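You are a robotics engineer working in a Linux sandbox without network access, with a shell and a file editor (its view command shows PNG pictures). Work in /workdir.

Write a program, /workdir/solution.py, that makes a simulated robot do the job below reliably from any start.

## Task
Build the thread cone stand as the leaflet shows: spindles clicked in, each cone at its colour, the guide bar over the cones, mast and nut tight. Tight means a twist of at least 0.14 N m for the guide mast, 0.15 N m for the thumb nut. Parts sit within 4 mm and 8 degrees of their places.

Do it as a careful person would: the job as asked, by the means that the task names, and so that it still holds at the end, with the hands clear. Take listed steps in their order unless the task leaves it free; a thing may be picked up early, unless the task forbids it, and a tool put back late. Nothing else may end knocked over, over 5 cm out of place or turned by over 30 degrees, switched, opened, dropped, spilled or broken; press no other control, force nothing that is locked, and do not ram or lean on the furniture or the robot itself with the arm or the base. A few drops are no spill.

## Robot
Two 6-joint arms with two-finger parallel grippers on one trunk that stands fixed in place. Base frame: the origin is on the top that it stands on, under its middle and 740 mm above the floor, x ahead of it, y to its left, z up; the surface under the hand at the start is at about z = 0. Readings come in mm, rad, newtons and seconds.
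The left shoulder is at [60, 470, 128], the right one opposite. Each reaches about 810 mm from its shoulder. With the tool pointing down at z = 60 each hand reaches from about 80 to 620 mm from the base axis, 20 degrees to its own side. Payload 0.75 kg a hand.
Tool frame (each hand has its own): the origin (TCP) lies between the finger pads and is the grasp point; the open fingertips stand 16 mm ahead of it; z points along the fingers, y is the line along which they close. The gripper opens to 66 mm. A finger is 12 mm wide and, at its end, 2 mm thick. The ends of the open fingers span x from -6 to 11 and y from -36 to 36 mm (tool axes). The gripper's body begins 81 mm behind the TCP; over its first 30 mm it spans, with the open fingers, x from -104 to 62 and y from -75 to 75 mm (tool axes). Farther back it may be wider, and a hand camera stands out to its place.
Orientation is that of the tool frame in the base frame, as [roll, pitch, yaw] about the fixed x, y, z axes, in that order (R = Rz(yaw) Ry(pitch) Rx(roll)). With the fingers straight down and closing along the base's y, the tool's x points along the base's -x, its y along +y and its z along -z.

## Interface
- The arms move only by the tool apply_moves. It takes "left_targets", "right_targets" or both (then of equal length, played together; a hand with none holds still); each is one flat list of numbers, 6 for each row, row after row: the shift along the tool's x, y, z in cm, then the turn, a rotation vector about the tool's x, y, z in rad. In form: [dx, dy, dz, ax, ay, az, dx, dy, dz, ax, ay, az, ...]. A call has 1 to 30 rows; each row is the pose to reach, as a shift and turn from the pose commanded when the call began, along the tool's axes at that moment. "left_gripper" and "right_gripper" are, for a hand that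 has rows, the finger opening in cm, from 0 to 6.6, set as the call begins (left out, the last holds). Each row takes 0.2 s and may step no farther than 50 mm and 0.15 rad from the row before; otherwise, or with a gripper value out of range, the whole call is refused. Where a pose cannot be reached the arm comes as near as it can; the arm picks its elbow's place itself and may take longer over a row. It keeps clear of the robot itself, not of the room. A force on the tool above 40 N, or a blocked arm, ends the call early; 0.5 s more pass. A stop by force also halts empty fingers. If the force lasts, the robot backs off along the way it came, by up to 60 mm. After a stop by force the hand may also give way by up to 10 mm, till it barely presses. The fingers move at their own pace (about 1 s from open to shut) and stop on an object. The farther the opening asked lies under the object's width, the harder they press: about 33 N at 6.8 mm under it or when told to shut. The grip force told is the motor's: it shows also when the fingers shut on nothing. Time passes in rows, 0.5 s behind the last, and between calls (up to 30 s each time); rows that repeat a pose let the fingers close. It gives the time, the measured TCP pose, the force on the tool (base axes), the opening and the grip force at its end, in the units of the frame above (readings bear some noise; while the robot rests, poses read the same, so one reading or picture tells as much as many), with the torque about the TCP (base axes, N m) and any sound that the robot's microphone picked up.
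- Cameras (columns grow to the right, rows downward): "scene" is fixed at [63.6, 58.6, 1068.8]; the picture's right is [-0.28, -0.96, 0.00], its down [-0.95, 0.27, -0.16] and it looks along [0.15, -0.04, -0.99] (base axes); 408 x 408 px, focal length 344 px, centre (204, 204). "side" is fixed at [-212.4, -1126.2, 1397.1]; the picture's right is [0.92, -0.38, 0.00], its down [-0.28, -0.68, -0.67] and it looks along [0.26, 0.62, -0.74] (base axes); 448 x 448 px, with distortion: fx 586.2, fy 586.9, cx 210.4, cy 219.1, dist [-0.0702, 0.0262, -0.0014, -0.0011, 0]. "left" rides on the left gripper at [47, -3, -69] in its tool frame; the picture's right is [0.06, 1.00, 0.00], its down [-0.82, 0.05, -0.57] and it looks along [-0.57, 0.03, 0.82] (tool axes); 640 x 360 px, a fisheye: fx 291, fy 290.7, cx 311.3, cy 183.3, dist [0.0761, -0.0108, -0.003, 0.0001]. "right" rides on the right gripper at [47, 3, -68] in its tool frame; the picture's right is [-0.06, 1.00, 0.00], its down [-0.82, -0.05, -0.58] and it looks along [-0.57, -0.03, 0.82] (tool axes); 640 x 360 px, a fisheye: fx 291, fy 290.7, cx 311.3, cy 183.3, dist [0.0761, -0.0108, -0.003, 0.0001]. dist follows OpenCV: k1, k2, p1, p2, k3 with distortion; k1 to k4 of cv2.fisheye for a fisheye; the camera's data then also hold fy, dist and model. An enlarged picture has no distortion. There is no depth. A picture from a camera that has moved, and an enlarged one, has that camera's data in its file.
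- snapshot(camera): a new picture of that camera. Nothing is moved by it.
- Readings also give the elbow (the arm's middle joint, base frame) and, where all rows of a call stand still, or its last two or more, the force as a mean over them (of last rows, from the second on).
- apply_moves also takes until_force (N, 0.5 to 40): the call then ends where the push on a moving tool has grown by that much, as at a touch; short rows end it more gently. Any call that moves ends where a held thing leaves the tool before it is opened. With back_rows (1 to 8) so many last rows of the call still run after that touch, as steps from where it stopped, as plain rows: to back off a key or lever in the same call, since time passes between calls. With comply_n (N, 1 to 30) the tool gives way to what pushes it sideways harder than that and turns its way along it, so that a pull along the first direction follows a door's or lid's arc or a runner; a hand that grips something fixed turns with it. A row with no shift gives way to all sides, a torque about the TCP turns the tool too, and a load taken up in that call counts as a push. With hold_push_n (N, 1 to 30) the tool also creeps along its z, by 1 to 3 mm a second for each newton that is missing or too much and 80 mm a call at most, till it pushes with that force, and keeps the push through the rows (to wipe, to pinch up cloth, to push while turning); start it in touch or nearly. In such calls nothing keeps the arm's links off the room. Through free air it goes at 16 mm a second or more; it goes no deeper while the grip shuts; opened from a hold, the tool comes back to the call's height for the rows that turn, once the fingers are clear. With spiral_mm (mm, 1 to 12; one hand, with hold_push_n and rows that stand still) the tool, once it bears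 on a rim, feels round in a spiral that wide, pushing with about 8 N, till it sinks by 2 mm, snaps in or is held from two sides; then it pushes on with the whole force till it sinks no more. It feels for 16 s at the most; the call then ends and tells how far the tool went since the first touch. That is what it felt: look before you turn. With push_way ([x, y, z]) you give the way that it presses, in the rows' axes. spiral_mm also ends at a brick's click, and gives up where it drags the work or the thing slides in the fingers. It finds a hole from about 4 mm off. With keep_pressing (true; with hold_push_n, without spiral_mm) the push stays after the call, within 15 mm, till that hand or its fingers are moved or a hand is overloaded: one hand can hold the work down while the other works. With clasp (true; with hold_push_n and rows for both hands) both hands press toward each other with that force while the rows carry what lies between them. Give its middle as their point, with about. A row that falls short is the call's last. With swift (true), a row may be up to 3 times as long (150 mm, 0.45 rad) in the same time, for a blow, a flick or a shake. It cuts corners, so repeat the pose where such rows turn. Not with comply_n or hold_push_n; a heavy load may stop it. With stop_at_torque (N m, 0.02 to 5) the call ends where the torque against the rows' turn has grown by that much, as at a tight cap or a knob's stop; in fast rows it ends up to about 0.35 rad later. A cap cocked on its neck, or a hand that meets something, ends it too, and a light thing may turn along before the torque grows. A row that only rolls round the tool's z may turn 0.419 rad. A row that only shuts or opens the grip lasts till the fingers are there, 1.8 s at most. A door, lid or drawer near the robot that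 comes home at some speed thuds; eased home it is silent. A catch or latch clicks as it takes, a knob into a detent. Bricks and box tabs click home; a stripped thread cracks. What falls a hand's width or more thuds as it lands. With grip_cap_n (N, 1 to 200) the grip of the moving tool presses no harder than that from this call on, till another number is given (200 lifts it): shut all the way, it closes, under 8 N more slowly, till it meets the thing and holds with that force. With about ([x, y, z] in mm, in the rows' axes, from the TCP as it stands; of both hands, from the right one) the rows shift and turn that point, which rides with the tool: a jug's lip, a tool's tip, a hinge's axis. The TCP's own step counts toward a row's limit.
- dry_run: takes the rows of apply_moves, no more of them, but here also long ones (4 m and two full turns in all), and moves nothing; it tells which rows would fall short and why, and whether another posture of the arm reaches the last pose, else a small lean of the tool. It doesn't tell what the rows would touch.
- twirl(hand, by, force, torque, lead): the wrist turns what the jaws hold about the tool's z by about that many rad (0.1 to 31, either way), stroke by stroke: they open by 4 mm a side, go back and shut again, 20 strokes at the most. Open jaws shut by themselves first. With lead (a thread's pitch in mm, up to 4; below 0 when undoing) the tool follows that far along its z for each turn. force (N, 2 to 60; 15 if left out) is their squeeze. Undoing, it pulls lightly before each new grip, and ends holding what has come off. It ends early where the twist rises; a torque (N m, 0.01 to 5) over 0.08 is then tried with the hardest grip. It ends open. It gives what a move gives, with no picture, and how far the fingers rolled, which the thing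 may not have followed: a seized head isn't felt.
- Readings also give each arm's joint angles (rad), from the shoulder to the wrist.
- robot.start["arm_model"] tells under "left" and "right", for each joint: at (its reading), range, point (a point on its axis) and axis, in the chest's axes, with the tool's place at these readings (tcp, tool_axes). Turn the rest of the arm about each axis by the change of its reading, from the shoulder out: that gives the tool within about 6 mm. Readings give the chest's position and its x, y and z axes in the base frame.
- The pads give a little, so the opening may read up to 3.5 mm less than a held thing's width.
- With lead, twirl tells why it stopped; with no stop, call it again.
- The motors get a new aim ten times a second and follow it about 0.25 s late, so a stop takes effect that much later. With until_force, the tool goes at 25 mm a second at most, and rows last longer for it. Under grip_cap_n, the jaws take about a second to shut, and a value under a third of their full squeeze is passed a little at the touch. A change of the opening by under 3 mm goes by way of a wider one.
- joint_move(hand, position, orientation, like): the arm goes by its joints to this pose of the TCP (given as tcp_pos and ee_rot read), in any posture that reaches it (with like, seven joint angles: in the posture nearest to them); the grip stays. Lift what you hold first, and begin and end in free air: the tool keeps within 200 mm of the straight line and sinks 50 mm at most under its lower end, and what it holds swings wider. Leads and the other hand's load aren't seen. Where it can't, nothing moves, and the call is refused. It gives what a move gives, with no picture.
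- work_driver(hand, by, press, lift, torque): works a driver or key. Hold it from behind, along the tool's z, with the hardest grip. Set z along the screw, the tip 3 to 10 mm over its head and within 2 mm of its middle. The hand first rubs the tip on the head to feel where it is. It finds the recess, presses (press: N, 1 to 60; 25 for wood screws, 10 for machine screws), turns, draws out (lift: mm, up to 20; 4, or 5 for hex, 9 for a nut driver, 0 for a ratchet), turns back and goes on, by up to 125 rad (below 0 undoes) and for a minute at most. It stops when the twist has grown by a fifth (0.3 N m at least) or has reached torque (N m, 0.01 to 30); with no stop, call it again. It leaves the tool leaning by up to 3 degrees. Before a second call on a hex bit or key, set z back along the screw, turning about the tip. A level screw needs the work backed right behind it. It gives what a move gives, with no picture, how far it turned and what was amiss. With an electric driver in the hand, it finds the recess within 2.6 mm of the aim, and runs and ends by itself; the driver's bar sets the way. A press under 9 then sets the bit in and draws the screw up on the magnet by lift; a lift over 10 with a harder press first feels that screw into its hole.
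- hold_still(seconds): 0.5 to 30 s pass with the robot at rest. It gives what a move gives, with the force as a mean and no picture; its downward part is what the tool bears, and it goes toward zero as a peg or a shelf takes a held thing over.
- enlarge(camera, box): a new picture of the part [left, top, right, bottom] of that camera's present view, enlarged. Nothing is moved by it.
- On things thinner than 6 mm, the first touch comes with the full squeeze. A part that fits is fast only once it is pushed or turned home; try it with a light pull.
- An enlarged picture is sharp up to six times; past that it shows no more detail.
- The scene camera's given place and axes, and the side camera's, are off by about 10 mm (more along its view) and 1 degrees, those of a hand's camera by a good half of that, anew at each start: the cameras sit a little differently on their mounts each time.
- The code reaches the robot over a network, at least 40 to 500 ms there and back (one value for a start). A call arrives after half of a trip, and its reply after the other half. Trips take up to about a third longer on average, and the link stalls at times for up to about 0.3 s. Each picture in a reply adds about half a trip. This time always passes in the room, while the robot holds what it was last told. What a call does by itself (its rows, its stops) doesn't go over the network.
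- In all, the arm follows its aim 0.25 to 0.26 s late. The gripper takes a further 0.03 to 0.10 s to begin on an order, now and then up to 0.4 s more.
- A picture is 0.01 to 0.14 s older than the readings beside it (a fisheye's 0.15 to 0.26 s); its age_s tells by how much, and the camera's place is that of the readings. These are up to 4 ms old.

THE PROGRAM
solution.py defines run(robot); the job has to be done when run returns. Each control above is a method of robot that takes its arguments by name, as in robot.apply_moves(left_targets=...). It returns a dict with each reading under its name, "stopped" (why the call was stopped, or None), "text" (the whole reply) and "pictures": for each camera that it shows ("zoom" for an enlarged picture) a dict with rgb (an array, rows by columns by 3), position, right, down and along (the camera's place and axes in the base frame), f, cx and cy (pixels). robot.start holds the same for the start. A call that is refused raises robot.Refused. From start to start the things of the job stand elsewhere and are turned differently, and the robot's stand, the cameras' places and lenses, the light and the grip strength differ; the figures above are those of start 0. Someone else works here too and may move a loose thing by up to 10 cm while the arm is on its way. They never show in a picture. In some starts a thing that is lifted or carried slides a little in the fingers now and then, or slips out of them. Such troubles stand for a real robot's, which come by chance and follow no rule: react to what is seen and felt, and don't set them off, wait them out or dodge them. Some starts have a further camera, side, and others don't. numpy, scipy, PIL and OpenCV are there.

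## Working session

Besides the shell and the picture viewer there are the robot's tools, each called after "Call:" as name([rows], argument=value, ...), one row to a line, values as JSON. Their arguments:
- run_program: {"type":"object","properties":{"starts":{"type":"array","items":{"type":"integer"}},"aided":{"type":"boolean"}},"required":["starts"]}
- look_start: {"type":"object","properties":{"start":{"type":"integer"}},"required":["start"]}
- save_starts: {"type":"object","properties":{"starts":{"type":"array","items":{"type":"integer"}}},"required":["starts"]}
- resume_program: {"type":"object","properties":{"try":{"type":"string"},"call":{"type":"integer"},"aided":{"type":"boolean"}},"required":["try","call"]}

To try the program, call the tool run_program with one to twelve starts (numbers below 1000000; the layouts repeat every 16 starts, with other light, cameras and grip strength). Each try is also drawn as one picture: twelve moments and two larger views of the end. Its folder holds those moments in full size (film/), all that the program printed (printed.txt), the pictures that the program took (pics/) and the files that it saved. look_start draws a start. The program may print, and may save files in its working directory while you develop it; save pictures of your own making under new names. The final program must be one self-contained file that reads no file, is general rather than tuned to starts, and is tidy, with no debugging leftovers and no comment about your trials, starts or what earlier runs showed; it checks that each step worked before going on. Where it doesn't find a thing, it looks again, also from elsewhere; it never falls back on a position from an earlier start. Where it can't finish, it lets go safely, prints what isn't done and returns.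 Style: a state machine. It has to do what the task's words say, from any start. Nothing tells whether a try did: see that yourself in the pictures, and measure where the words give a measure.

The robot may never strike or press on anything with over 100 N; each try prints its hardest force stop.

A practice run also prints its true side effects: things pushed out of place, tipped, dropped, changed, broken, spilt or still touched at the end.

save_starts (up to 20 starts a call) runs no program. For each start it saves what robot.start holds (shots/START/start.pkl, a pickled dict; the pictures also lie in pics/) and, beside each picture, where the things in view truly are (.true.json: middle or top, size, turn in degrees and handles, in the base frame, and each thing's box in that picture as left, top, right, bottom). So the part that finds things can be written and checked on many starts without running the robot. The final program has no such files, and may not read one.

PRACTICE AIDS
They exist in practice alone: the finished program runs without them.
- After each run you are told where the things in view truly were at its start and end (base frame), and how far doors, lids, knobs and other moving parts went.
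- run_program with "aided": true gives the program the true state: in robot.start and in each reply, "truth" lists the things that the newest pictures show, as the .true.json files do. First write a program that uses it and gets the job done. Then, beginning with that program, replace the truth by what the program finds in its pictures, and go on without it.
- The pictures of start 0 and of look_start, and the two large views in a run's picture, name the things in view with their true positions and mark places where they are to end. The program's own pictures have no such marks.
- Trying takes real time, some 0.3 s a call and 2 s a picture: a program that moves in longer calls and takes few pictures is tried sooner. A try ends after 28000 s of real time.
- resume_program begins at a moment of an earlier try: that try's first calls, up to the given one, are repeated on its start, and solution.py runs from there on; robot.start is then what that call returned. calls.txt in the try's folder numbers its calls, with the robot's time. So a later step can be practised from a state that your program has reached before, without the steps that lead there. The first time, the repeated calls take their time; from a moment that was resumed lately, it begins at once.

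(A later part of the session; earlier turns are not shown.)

View /workdir/tmp/a.png

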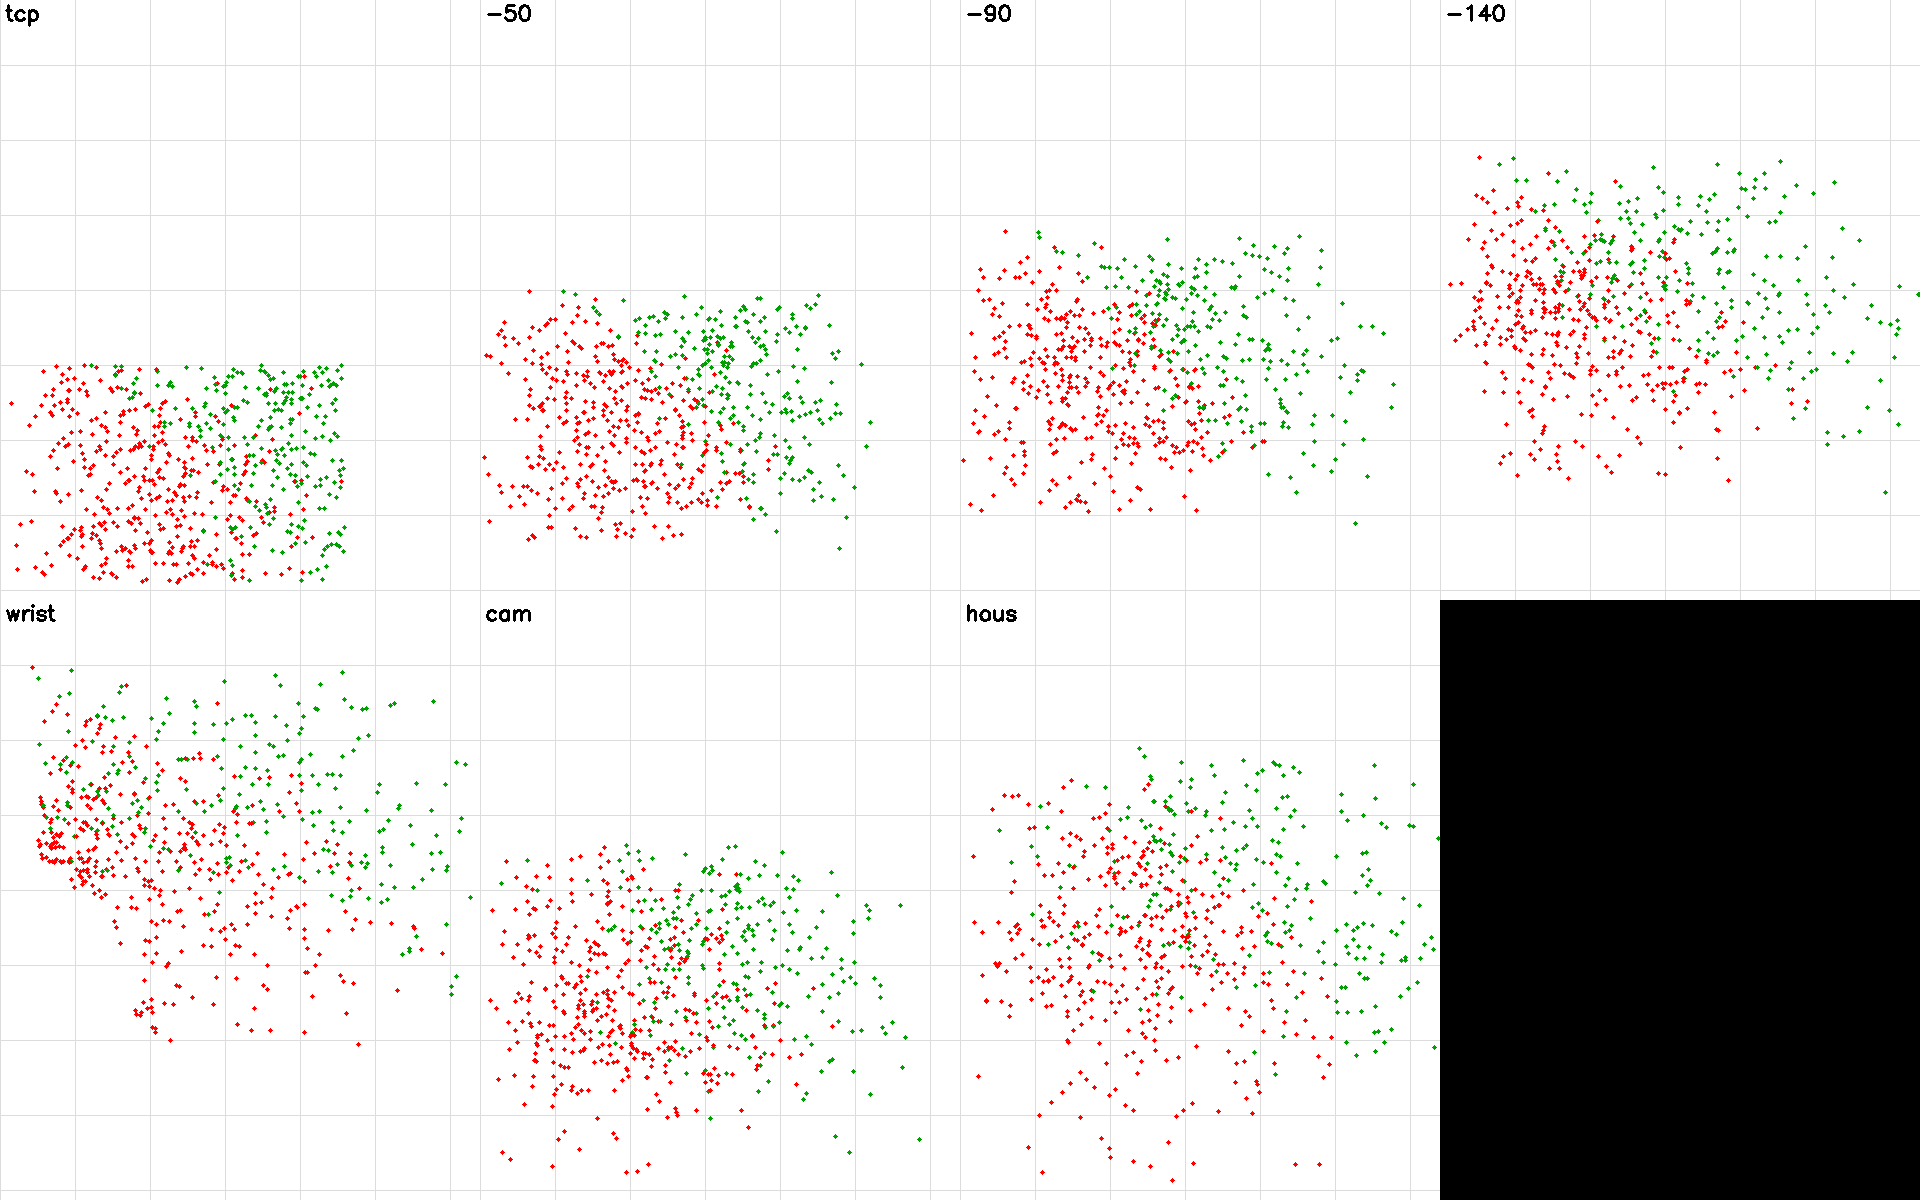

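```bash
cd /workdir; wc -l src/*; cat src/a_head.py src/c_arm.py
```

```text
    26 src/a_head.py
   202 src/b_geom.py
   355 src/c_arm.py
   213 src/d_locate.py
    49 src/e_fingers.py
   146 src/f_room.py
   282 src/g_shapes.py
   341 src/h_layout.py
   420 src/i_hand.py
   261 src/j_survey.py
   210 src/k_job.py
  2505 total
"""Builds the thread cone stand: mast, spindles, adapters, cones, guide bar and thumb nut.

Lengths are in mm, angles in rad, forces in N. Poses are 4 x 4 matrices.
"""

import re
from dataclasses import dataclass

import cv2
import numpy as np
from scipy.linalg import block_diag
from scipy.ndimage import gaussian_filter1d
from scipy.optimize import least_squares, linear_sum_assignment
from scipy.spatial.transform import Rotation

# ---------------------------------------------------------------- the kit

MAT_TOP = 9.0
MAT_HALF = np.array([150.0, 400.0])
MAT_COLOUR = np.array([68.0, 84.0, 68.0])
BASE_TOP = 25.0
BASE_HALF = np.array([50.0, 155.0])
BASE_COLOUR = np.array([135.0, 152.0, 128.0])
SEATS = (118.0, 50.0, -50.0, -118.0)
RACK_HOLES = (-67.5, -22.5, 22.5, 67.5)
THREAD_COLOURS = {"cream": (206, 196, 144), "amber": (188, 140, 48), "red": (120, 44, 49), "black": (43, 42, 37)}


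# ---------------------------------------------------------------- arms

class Trouble(Exception):
    """A step did not work out; the state machine looks again and decides anew."""


class Linkage:
    """Nominal kinematics of one arm. Angles: base, shoulder, elbow, roll, pitch, spin."""

    JOINTS = [0, 1, 3, 4, 5, 6]

    def __init__(self, model, chest):
        points = np.array(model["point"], float)[self.JOINTS] + chest
        axes = np.array(model["axis"], float)[self.JOINTS]
        tcp = np.array(model["tcp"], float) + chest
        self.shoulder, elbow, wrist = points[1], points[2], points[4]
        self.upper, self.fore, self.hand = length(elbow - self.shoulder), length(wrist - elbow), length(tcp - wrist)
        self.sign = np.ones(6)
        self.sign[[0, 3, 5]] = np.sign([axes[0, 2], axes[3] @ (wrist - elbow), axes[5] @ (tcp - wrist)])
        q = np.array(model["at"])[self.JOINTS] * self.sign
        outward = (elbow - self.shoulder) @ about(2, q[0])
        self.crank = np.arctan2(outward[0], outward[2]) - q[1]
        self.limits = np.sort(np.array(model["range"], float)[self.JOINTS] * self.sign[:, None], axis=1)
        self.start = pose(nearest_rotation(np.array(model["tool_axes"], float).T), tcp)

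    def forward(self, q):
        """The tool's pose, the elbow and the wrist."""
        base = about(2, q[..., 0])
        elbow = self.shoulder + (base @ about(1, q[..., 1] + self.crank))[..., 2] * self.upper
        fore = base @ about(1, q[..., 1] + q[..., 2])
        wrist = elbow + fore[..., 2] * self.fore
        R = fore @ about(2, q[..., 3]) @ about(1, q[..., 4]) @ about(2, q[..., 5])
        return pose(R, wrist + R[..., 2] * self.hand), elbow, wrist

    def backward(self, T):
        w = T[..., :3, 3] - T[..., :3, 2] * self.hand - self.shoulder
        out = np.hypot(w[..., 0], w[..., 1])
        cosine = (out ** 2 + w[..., 2] ** 2 - self.upper ** 2 - self.fore ** 2) / (2 * self.upper * self.fore)
        bend = np.arccos(np.clip(cosine, -1, 1))
        lift = np.arctan2(out, w[..., 2]) - np.arctan2(self.fore * np.sin(bend), self.upper + self.fore * np.cos(bend))
        base = np.arctan2(w[..., 1], w[..., 0])
        M = np.swapaxes(about(2, base) @ about(1, lift + bend), -1, -2) @ T[..., :3, :3]
        return np.stack([base, lift - self.crank, bend + self.crank, np.arctan2(M[..., 1, 2], M[..., 0, 2]),
                         np.arccos(np.clip(M[..., 2, 2], -1, 1)), np.arctan2(M[..., 2, 1], -M[..., 2, 0])], -1)

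    def jacobian(self, q):
        """How the tool shifts and turns (rows) with each joint (columns)."""
        moved = self.forward(q + 1e-5 * np.eye(6))[0]
        return difference(moved, self.forward(q)[0]).T / 1e-5

    def weight(self, q):
        """Rough torques of the arm's own weight on each joint, in N m."""
        T, elbow, wrist = self.forward(q)
        base = about(2, q[..., 0])
        fore = unit(wrist - elbow)
        pitch = (base @ about(1, q[..., 1] + q[..., 2]) @ about(2, q[..., 3]))[..., 1]
        masses = [(0.8, (self.shoulder + elbow) / 2), (0.7, (elbow + wrist) / 2), (0.75, carry(T, [-15, 0, -105]))]
        joints = [(base[..., 1], self.shoulder, 0), (base[..., 1], elbow, 1), (fore, wrist, 2), (pitch, wrist, 2)]
        torques = np.zeros(q.shape)
        for k, (axis, origin, first) in enumerate(joints):
            for mass, middle in masses[first:]:
                torques[..., k + 1] += (np.cross(middle - origin, -0.00981 * mass * UP) * axis).sum(-1)
        return torques

    def slack(self, q):
        """How far (rad) a posture stays from the joints' limits and from the singular postures."""
        room = np.minimum(q - self.limits[:, 0], self.limits[:, 1] - q).min(-1)
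        return np.minimum(room, np.minimum(q[..., 2] - self.crank - 0.12, q[..., 4] - 0.12))


class Calibration:
    """Where tool and camera truly are for given readings, learnt from located pictures.

    Parameters: joint offsets (6), sag under weight (4), shift and tilt of the arm's foot (5),
    shift and turn of the camera on its mount (6).
    """

    SPREAD = np.r_[[0.04, 0.03, 0.03, 0.05, 0.05, 0.06], [0.002, 0.004, 0.008, 0.008],
                   [25, 25, 8, 0.004, 0.004], [8, 6, 8, 0.012, 0.012, 0.012]]
    USUAL = np.r_[np.zeros(6), [0, -0.002, -0.005, -0.004], np.zeros(11)]
    SCATTER = np.r_[[0.25] * 3, [0.0007] * 3]

    def __init__(self, linkage, camera):
        self.linkage = linkage
        self.told_mount = inverse(linkage.start) @ camera
        self.theta = self.USUAL.copy()
        self.cov = np.diag(self.SPREAD ** 2)
        self.sightings = []
        self.mount_sighting = None

    def foot(self, theta):
        shoulder = pose(p=self.linkage.shoulder)
        return nudged(shoulder, np.r_[theta[10:15], 0]) @ inverse(shoulder)

    def bias(self, q, theta):
        return theta[:6] + np.r_[0, theta[6:10], 0] * self.linkage.weight(q)

    def tool(self, q, theta=None):
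        theta = self.theta if theta is None else theta
        return self.foot(theta) @ self.linkage.forward(q + self.bias(q, theta))[0]

    def mount(self, theta=None):
        return nudged(self.told_mount, (self.theta if theta is None else theta)[15:])

    def camera(self, q, theta=None):
        return self.tool(q, theta) @ self.mount(theta)

    def posture(self, T):
        """The readings at which the tool truly has the pose T."""
        q = self.linkage.backward(inverse(self.foot(self.theta)) @ T)
        return q - self.bias(q - self.theta[:6], self.theta)

    def doubt(self, q):
        """Covariance of the camera's predicted pose."""
        here = self.camera(q)
        J = np.array([difference(self.camera(q, self.theta + step), here) for step in np.diag(self.SPREAD) * 1e-3])
        J = J.T / (self.SPREAD * 1e-3)
        return J @ self.cov @ J.T + np.diag((2 * self.SCATTER) ** 2)

    @staticmethod
    def root(information, scatter):
        capped = information - information @ np.linalg.solve(information + np.diag(scatter ** -2.0), information)
        values, vectors = np.linalg.eigh((capped + capped.T) / 2)
        return (vectors * np.sqrt(np.maximum(values, 0))).T

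    def learn_mount(self, mount, information):
        self.mount_sighting = (mount, self.root(information, np.r_[[0.15] * 3, [0.002] * 3]))
        self.refit()

    def learn(self, q, camera, information):
        """Takes in a located picture; it replaces an older one from nearly the same posture."""
        self.sightings = [s for s in self.sightings if np.abs(s[0] - q).max() > 0.08]
        self.sightings.append((q, camera, self.root(information, self.SCATTER)))
        self.refit()

    def refit(self):
        def misfits(theta):
            rows = []
            if self.sightings:
                q, cameras, roots = (np.array(column) for column in zip(*self.sightings))
                rows.append((roots @ difference(self.camera(q, theta), cameras)[..., None])[..., 0])
            if self.mount_sighting:
                mount, root = self.mount_sighting
                rows.append([root @ difference(self.mount(theta), mount)])
            return np.concatenate(rows)

        for repeat in range(4):
            r = misfits(self.theta)
            J = np.stack([misfits(self.theta + step) - r for step in np.diag(self.SPREAD) * 1e-4], -1) / 1e-4
            trust = 1 / np.sqrt(1 + (r ** 2).sum(1) / 20) if repeat else np.ones(len(r))
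            J, r = (J * trust[:, None, None]).reshape(-1, len(self.theta)), (r * trust[:, None]).ravel()
            H = J.T @ J + np.eye(len(self.theta))
            self.theta = self.theta - np.linalg.solve(H, J.T @ r + (self.theta - self.USUAL) / self.SPREAD) * self.SPREAD
        self.cov = np.linalg.inv(H) * np.outer(self.SPREAD, self.SPREAD)


class Link:
    """The connection to the robot; it keeps the newest readings."""

    def __init__(self, robot):
        self.robot = robot
        self.readings = robot.start
        self.heard = []

    def call(self, control, **arguments):
        try:
            reply = getattr(self.robot, control)(**arguments)
        except self.robot.Refused as refusal:
            raise Trouble(f"{control} was refused: {refusal}") from refusal
        if "time_s" in reply:
            self.readings = reply
            self.heard += re.findall(r"\w+", str(reply.get("heard") or ""))
        return reply

    def picture(self, camera, box=None):
        if box is None:
            return View(self.call("snapshot", camera=camera)["pictures"][camera])
        return View(self.call("enlarge", camera=camera, box=[int(round(edge)) for edge in box])["pictures"]["zoom"])


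class Arm:
    """One arm: moves to true poses, making up for the joints' lag behind their commands."""

    READING_NOISE = np.r_[[0.12] * 3, [0.0009] * 3, [0.0005] * 6]

    def __init__(self, link, side):
        start = link.robot.start
        self.link, self.side = link, side
        self.linkage = Linkage(start["arm_model"][side], np.array(start["chest position"], float))
        self.lens = View(start["pictures"][side])
        self.calibration = Calibration(self.linkage, self.lens.told)
        self.correction = np.eye(4)
        self.learnt_lag = np.zeros((2, 6))
        self.newest = (None, None)
        self.trail = []
        self.forget_command()

    def read(self, name):
        return np.array(self.link.readings[f"{self.side}_{name}"], float)

    @property
    def q(self):
        """The posture: the joints' coarse readings, refined by the tool's."""
        if self.newest[0] is not self.link.readings:
            q = self.read("joint angles")[Linkage.JOINTS] * self.linkage.sign
            told = pose(Rotation.from_euler("xyz", self.read("ee_rot")).as_matrix(), self.read("tcp_pos"))
            misfit = np.r_[difference(told, self.linkage.forward(q)[0]), np.zeros(6)] / self.READING_NOISE
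            J = np.r_[self.linkage.jacobian(q), np.eye(6)] / self.READING_NOISE[:, None]
            self.newest = (self.link.readings, q + np.linalg.lstsq(J, misfit, rcond=None)[0])
        return self.newest[1].copy()

    @property
    def width(self):
        return float(self.read("width"))

    @property
    def force(self):
        return self.read("wrist_force")

    @property
    def tool(self):
        return self.tool_at(self.q)

    def tool_at(self, q):
        return self.correction @ self.calibration.tool(q)

    def posture(self, T):
        return self.calibration.posture(inverse(self.correction) @ T)

    def lag(self, q):
        """Command minus reading, for each joint when it moves backward (row 0) and forward (row 1)."""
        load = self.linkage.weight(q)
        back = np.array([-3.5, -13.0 - 5.7 * load[1], -11.0, -4.0, -5.0, -6.0])
        forth = np.array([3.5, 3.0 - 1.2 * load[1], 2.0, 4.0, 7.0, 6.0])
        return np.array([back, forth]) / 1000 + self.learnt_lag

    def forget_command(self):
        """After the robot has moved by its own rules, the command is only roughly known."""
        self.middle = self.lag(self.q).mean(0)
        self.command = self.q + self.middle
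        self.command_known = False

    def renew_command(self):
        """Sets the command anew where the arm stands. Only for free air."""
        self.forget_command()
        T = self.linkage.forward(self.command)[0]
        self.link.call("joint_move", hand=self.side, position=T[:3, 3].tolist(),
                       orientation=Rotation.from_matrix(T[:3, :3]).as_euler("xyz").tolist(),
                       like=np.insert(self.command * self.linkage.sign, 2, 0).tolist())
        self.command_known = True

    def send(self, commands, grip=None, rest=1, **options):
        """Plays joint commands as rows, in as many calls as that takes. False if it was stopped."""
        rows = []
        for aim in commands:
            last = rows[-1] if rows else self.command
            step = difference(self.linkage.forward(aim)[0], self.linkage.forward(last)[0])
            pieces = int(max(length(step[:3]) / 44, length(step[3:]) / (0.135 if (aim - last)[:5].any() else 0.4))) + 1
            rows += [last + (aim - last) * (i + 1) / pieces for i in range(pieces)]
        rows += [rows[-1] if rows else self.command] * rest
        for first in range(0, len(rows), 30):
            batch = np.array(rows[first:first + 30])
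            steps = inverse(self.linkage.forward(self.command)[0]) @ self.linkage.forward(batch)[0]
            targets = np.c_[steps[:, :3, 3] / 10, turn_vector(steps[:, :3, :3])]
            arguments = {f"{self.side}_targets": targets.ravel().tolist(), **options}
            if grip is not None and first == 0:
                arguments[f"{self.side}_gripper"] = float(np.clip(grip / 10, 0, 6.6))
            reply = self.link.call("apply_moves", **arguments)
            self.command = batch[-1]
            if reply["stopped"]:
                self.forget_command()
                return False
        return True

    def follow(self, path, grip=None, free=True, **options):
        """Runs through postures (as read). In free air, what is left over at the end teaches the lag."""
        at = self.q
        commands, command, heading = [], self.command, np.zeros(6, int)
        for q in path:
            moves = np.abs(q - at) > 0.0018
            heading = np.where(moves, np.sign(q - at), heading).astype(int)
            at = np.where(moves | (heading * (q - at) > 0), q, at)
            back, forth = self.lag(q)
            command = np.select([heading > 0, heading < 0], [at + forth, at + back], command)
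            commands.append(command)
        self.play(commands, grip=grip, **options)
        if free and self.command_known:
            for joint in np.nonzero(heading)[0]:
                self.learnt_lag[int(heading[joint] > 0), joint] += 0.4 * np.clip((at - self.q)[joint], -0.01, 0.01)
        lag = self.lag(self.q)
        self.middle = lag.mean(0)
        if free:
            self.middle = np.where(heading, (self.middle + self.command - self.q - heading * (lag[1] - lag[0]) / 2) / 2, self.middle)

    def line(self, T, step=12.0):
        """Postures on the straight way to the pose T."""
        way = difference(T, self.tool)
        count = int(max(length(way[:3]) / step, length(way[3:]) / 0.1)) + 1
        return self.posture(blend(self.tool, T, np.arange(1, count + 1) / count))

    def glide(self, T, step=12.0, **options):
        path = self.line(T, step)
        if self.linkage.slack(path).min() < 0 or np.abs(np.diff(np.r_[[self.q], path], axis=0)).max() > 0.6:
            raise Trouble(f"the {self.side} arm cannot reach there")
        self.follow(path, **options)

    def levers(self, point):
        """How a point, given in the tool's frame, shifts (rows) with each joint (columns)."""
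        J = self.linkage.jacobian(self.q)
        return J[:3] + np.cross(J[3:].T, self.tool[:3, :3] @ point).T

    def play(self, commands, **options):
        if not self.send(commands, **options):
            raise Trouble(f"the {self.side} arm was stopped: {self.link.readings['stopped']}")

    def steer(self, point, shift):
        """One small step that shifts a point sideways. Only base and elbow move: the other joints stick and jump."""
        q, joints = self.q, [0, 2]
        J = self.levers(point)[:2, joints]
        step = 0.8 * np.linalg.solve(J.T @ J + 40 ** 2 * np.eye(2), J.T @ shift)
        back, forth = self.lag(q)[:, joints]
        way = np.clip(step * length(J.T) / 0.5, -1, 1)
        command = self.command.copy()
        command[joints] = (q + self.middle)[joints] + step + 0.38 * way * (forth - back)
        self.play([command], rest=0)
        self.middle[joints] += 0.5 * np.clip(step - (self.q - q)[joints], -0.003, 0.003)

    def sink(self, point, distance):
        """Lowers a point by the shoulder alone and tells how far it went. What is missing presses, with 2 N a mm."""
        q, before = self.q, carry(self.tool, point)[2]
        aim = q[1] + self.lag(q)[1, 1] - distance / self.levers(point)[2, 1]
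        rows = np.tile(self.command, (int(distance / 3) + 2, 1))
        rows[:, 1] = np.linspace(self.command[1], aim, len(rows) + 1)[1:]
        self.play(rows)
        return before - carry(self.tool, point)[2]

    def relax(self):
        """Takes the push off the shoulder, so that the hand does not creep on."""
        command = self.command.copy()
        command[1] = self.q[1] + self.lag(self.q)[:, 1].mean()
        self.play([command], rest=0)

    def spin(self, angle, step=0.38, **options):
        """Turns the last joint alone to that angle. False if it was stopped."""
        command = self.command
        rows = np.tile(command, (int(abs(angle - command[5]) / step) + 1, 1))
        rows[:, 5] = np.linspace(command[5], angle, len(rows) + 1)[1:]
        done = self.send(rows, **options)
        self.command[:5] = command[:5]
        return done

    def fingers(self, opening):
        self.play([], grip=opening, rest=3)
```

```bash
cd /workdir; cat src/f_room.py; cat dev/k1.py; cat build.sh; cat tmp/ed.py; cat tmp/s.sh
```

```text
# ---------------------------------------------------------------- keeping clear of things

def block(T, half, round_=False):
    """An obstacle: a box, or a cylinder along z, with its middle at T."""
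    return inverse(T), np.array(half, float), round_


def post(x, y, radius, top):
    return block(flat_pose(x, y, 0, top / 2), (radius, radius, top / 2), True)


def hand_balls(opening):
    """Balls (x, y, z, radius) that fill the hand, with some margin everywhere but at the fingertips."""
    balls = []
    for z in (14, 10, 5, -2, -10, -20, -32, -45, -55, -68):
        back, front, inner, outer = (np.interp(-z, (-15, 15, 45, 55, 68), values) for values in
                                     ((-1.5, -12, -23, -26, -17), (8.7, 15, 26, 31, 24), (0, 3, 6, 7, 7), (1.5, 15, 27, 28, 28)))
        radius = 0.55 * (outer - inner)
        balls += [(x, side * (opening + inner + outer) / 2, z, radius)
                  for x in np.linspace(back + 0.8 * radius, front - 0.8 * radius, 4) for side in (-1, 1)]
    balls += [(x, y, -91, 17) for x in (-6, 21) for y in np.linspace(-63, 63, 8)]
    balls += [(40, 0, -81, 16), (54, 0, -81, 16), (-26, -12, -98, 13), (-26, 12, -98, 13)]
    balls += [(x, y, z + 0.4 * (-90 - x), 22) for x in (-90, -57) for y in (-11, 11) for z in (-124, -152, -180)]
    balls += [(0, 0, z, 38) for z in (-135, -165, -200)]
    balls = np.array(balls, float)
    balls[:, 3] += np.clip((5 - balls[:, 2]) / 15, 0, 3)
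    return balls


def gaps(blocks, balls):
    """The least distance to any block for each set of balls (..., n, 4)."""
    points, radii = balls[..., :3].reshape(-1, 3).astype(np.float32), balls[..., 3].ravel()
    least = np.full(len(points), 60.0)
    for T, half, round_ in blocks:
        local = np.abs(points @ T[:3, :3].T.astype(np.float32) + T[:3, 3].astype(np.float32))
        near = np.nonzero((local[:, 0] < half[0] + 90) & (local[:, 1] < half[1] + 90) & (local[:, 2] < half[2] + 90))[0]
        out = local[near] - half
        if round_:
            out = np.c_[np.hypot(local[near, 0], local[near, 1]) - half[0], out[:, 2]]
        distance = length(np.maximum(out, 0)) + np.minimum(out.max(1, initial=-1e9), 0)
        least[near] = np.minimum(least[near], distance - radii[near])
    return least.reshape(balls.shape[:-1]).min(-1)


def placed(T, balls):
    points = carry(T, balls[:, :3])
    return np.concatenate([points, np.broadcast_to(balls[:, 3:], points.shape[:-1] + (1,))], -1)


class Mover:
    """Plans free ways for one arm among a list of blocks."""

    def __init__(self, arm, blocks, opening, load=None):
        self.arm, self.blocks = arm, blocks
        self.balls = hand_balls(opening) if load is None else np.r_[hand_balls(opening), load]

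    def body(self, q):
        """Balls that fill the hand, its load and the forearm in these postures."""
        _, elbow, wrist = self.arm.linkage.forward(q + self.arm.calibration.theta[:6])
        fore = elbow[..., None, :] + (wrist - elbow)[..., None, :] * np.linspace(0, 0.9, 7)[:, None]
        fore = np.concatenate([fore + self.arm.calibration.theta[10:13], np.full(fore.shape[:-1] + (1,), 45.0)], -1)
        return np.concatenate([placed(self.arm.tool_at(q), self.balls), fore], -2)

    def clearance(self, q):
        return gaps(self.blocks, self.body(q))

    def rate(self, poses, least=0.8):
        """A cost for each of n short runs of poses (n, k, 4, 4); infinite if it is out of reach or blocked."""
        q = self.arm.posture(poses)
        reached = (self.arm.linkage.slack(q).min(1) > 0.07) & (np.abs(np.diff(q, axis=1)).max((1, 2), initial=0) < 0.7)
        room = np.full(len(q), -np.inf)
        if reached.any():
            room[reached] = self.clearance(q[reached]).min(1)
        _, _, elbow, roll, pitch, spin = np.moveaxis(np.abs(q), -1, 0)
        strain = 25 * np.maximum(1.15 - elbow, 0) + 4 * roll + 25 * np.maximum(0.6 - pitch, 0) + 5 * np.maximum(spin - 2.4, 0)
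        return np.where(room > least, strain.max(1) + 60 / (2 + np.clip(room, 0, 25)), np.inf)

    def between(self, a, b, step=14.0):
        """Postures from a (left out) to b, about step apart."""
        probe = self.arm.linkage.forward(a + (b - a) * np.linspace(0, 1, 6)[:, None])[0]
        extremes = self.balls[np.r_[self.balls[:, :3].argmin(0), self.balls[:, :3].argmax(0)], :3]
        way = length(np.diff(carry(probe, extremes), axis=0)).max(1).sum()
        count = int(max(way / step, np.abs(b - a).max() / (step / 220))) + 1
        return a + (b - a) * (np.arange(1, count + 1) / count)[:, None]

    def raised(self, q, height, inward=0.0, back=0.0, aside=0.0):
        T = backed(self.arm.linkage.forward(q)[0], back)
        toward = unit((self.arm.linkage.shoulder - T[:3, 3]) * [1, 1, 0])
        lifted = self.arm.linkage.backward(shifted(T, height * UP + inward * toward + aside * np.cross(UP, toward)))
        lifted[2] = max(lifted[2], self.arm.linkage.crank + 0.25)
        return np.clip(lifted, *(self.arm.linkage.limits + [0.05, -0.05]).T)

    def exits(self, q, roundabout):
        """Short runs of postures that lead from q up and away."""
        lifts = [(30, 0, 0), (65, 0, 0), (0, 0, 60), (65, 40, 0), (110, 0, 0), (60, 0, 70), (110, 70, 0),
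                 (160, 40, 0), (160, 120, 0), (120, 40, 80), (220, 150, 0)]
        detours = np.random.default_rng(0).uniform((0, -40, 0, -80), (70, 120, 50, 80), (50, 4)) if roundabout else lifts[1:5]
        firsts = [self.raised(q, *detour) for detour in detours]
        runs = [[q]] + [[q, self.raised(q, *lift)] for lift in lifts] + [[q, first, self.raised(first, 140, 100)] for first in firsts]
        return runs + [[q, *self.arm.trail[skip:skip + 2]] for skip in (0, 1) if roundabout]

    def effort(self, way):
        """Long ways count against a route, and so does travel low over the table."""
        tcp = self.arm.linkage.forward(np.array(way))[0][:, :3, 3]
        steps, low = np.diff(tcp, axis=0), np.maximum(170 - np.minimum(tcp[1:, 2], tcp[:-1, 2]), 0)
        turning = np.abs(np.diff(way, axis=0))[:, 3:].max(1)
        return (length(steps) + 40 + 30 * turning + (length(steps[:, :2]) + 60 * turning) * low / 40).sum()

    def route(self, goal):
        """Corner postures of a free way to the goal; near its ends the margin shrinks to what is there."""
        ends = np.array([self.arm.q, goal])
        poses, room = self.arm.linkage.forward(ends)[0], self.clearance(ends)
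        legs = {}

        def free(way, margin):
            for a, b in zip(way, way[1:]):
                key = (a.tobytes(), b.tobytes())
                if key not in legs:
                    path = self.between(a, b)
                    away = difference(self.arm.linkage.forward(path)[0][:, None], poses)
                    legs[key] = self.clearance(path), length(away[..., :3]) + 100 * length(away[..., 3:])
                clearance, away = legs[key]
                if (clearance < np.minimum((room - 2 + 0.006 * margin * away).min(1), margin)).any():
                    return False
            return True

        for margin, roundabout in ((22, False), (13, False), (13, True), (6, True)):
            outs, ins = ([run for run in self.exits(q, roundabout) if free(run, margin)] for q in ends)
            for way in sorted((out + run[::-1] for out in outs for run in ins), key=self.effort)[:250]:
                if free(way, margin):
                    return way
        raise Trouble(f"the {self.arm.side} arm finds no free way")

    def go(self, goal, grip=None, pace=40.0):
        """Travels to a posture, slowly where things are near, and pauses at the corners."""
        corners, rows = self.route(goal), []
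        for a, b in zip(corners, corners[1:]):
            fine = self.between(a, b, 4.0)
            speed = np.clip(self.clearance(fine), 10, pace)
            speed = np.minimum(speed, 12 + 2.5 * np.minimum(np.arange(len(fine)), np.arange(len(fine))[::-1]))
            clock = np.floor(np.cumsum(4.0 / speed))
            rows += list(fine[:-1][np.diff(clock) > 0]) + [b, b]
        self.arm.trail = corners[::-1]
        self.arm.follow(rows, grip)
from ck import *
import re
from scipy.optimize import minimize
j=ck('027_start45',422); h=j.hands[1]; K=h.linkage
R=pickle.load(open('/workdir/runs/029_start45/dry.pkl','rb'))
R=[(q,t) for q,t in R if 'at its end' not in t]
Q=np.array([q for q,t in R]); bad=np.array(['body' in t for q,t in R]); short=np.array([float((re.findall(r'short by ([\d.]+) mm',t) or [0])[0]) for q,t in R])
T,el,wr=K.forward(Q); B=about(2,Q[:,0])
def local(p): return ((p-K.shoulder*[1,1,0])[:,None]@B)[:,0]
if __name__=='__main__':
    print(len(Q),bad.mean(),K.shoulder)
    x,y,_=K.shoulder
    c=gaps([post(x,y,112,25),post(x,y,82,90),post(x,y,62,165)],placed(T,hand_balls(60)))
    for a in range(-20,60,10): m=(c>=a)&(c<a+10); print(a,m.sum(),bad[m].mean().round(2))
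    print((c>=60).sum(),bad[c>=60].mean())
    ims=[]
    for name,p in(('tcp',(0,0,0)),('-50',(0,0,-50)),('-90',(0,0,-90)),('-140',(0,0,-140)),('wrist',(0,0,-200)),('cam',(47,0,-70)),('hous',(-80,0,-130))):
        P=local(carry(T,np.array(p,float))); im=np.full((600,480,3),255,np.uint8)
        for a in range(0,400,50): cv2.line(im,(int(a*1.5),0),(int(a*1.5),600),(220,220,220)); cv2.line(im,(0,int(590-a*1.5)),(480,int(590-a*1.5)),(220,220,220))
        for u,b in zip(P,bad): cv2.circle(im,(int(1.5*np.hypot(u[0],u[1])),int(590-1.5*u[2])),2,(0,0,255) if b else (0,160,0),-1)
        cv2.putText(im,name,(5,20),0,.7,(0,0,0),2); ims.append(im)
    montage(ims,4)
#!/bin/bash
# build.sh [experiment files...] : concatenates src (and experiments) into solution.py
cd /workdir; cat src/*.py "$@" > solution.py; python -c "import ast;ast.parse(open('solution.py').read())"
def sub(f,a,b,cnt=1):
    f='/workdir/src/'+f if '/' not in f else f
    s=open(f).read(); assert s.count(a)>=1,(f,a); open(f,'w').write(s.replace(a,b) if cnt==0 else s.replace(a,b,cnt))
def between(f,a,b,new):
    f='/workdir/src/'+f if '/' not in f else f
    s=open(f).read(); i=s.index(a); j=s.index(b,i) if b else len(s); open(f,'w').write(s[:i]+new+s[j:])
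A,B,C,D,E,F,G,H,I,J,K='a_head.py b_geom.py c_arm.py d_locate.py e_fingers.py f_room.py g_shapes.py h_layout.py i_hand.py j_survey.py k_job.py'.split()
s () 
{ 
    grep -v "  look\|    try\|CHOOSE\|CALIBRATE\|RECOVER" runs/$1/notes.txt | awk -F'[][]' -v a=$2 -v b=$3 '$2>=a && $2<=b' | cut -c1-${4:-210}
}
```

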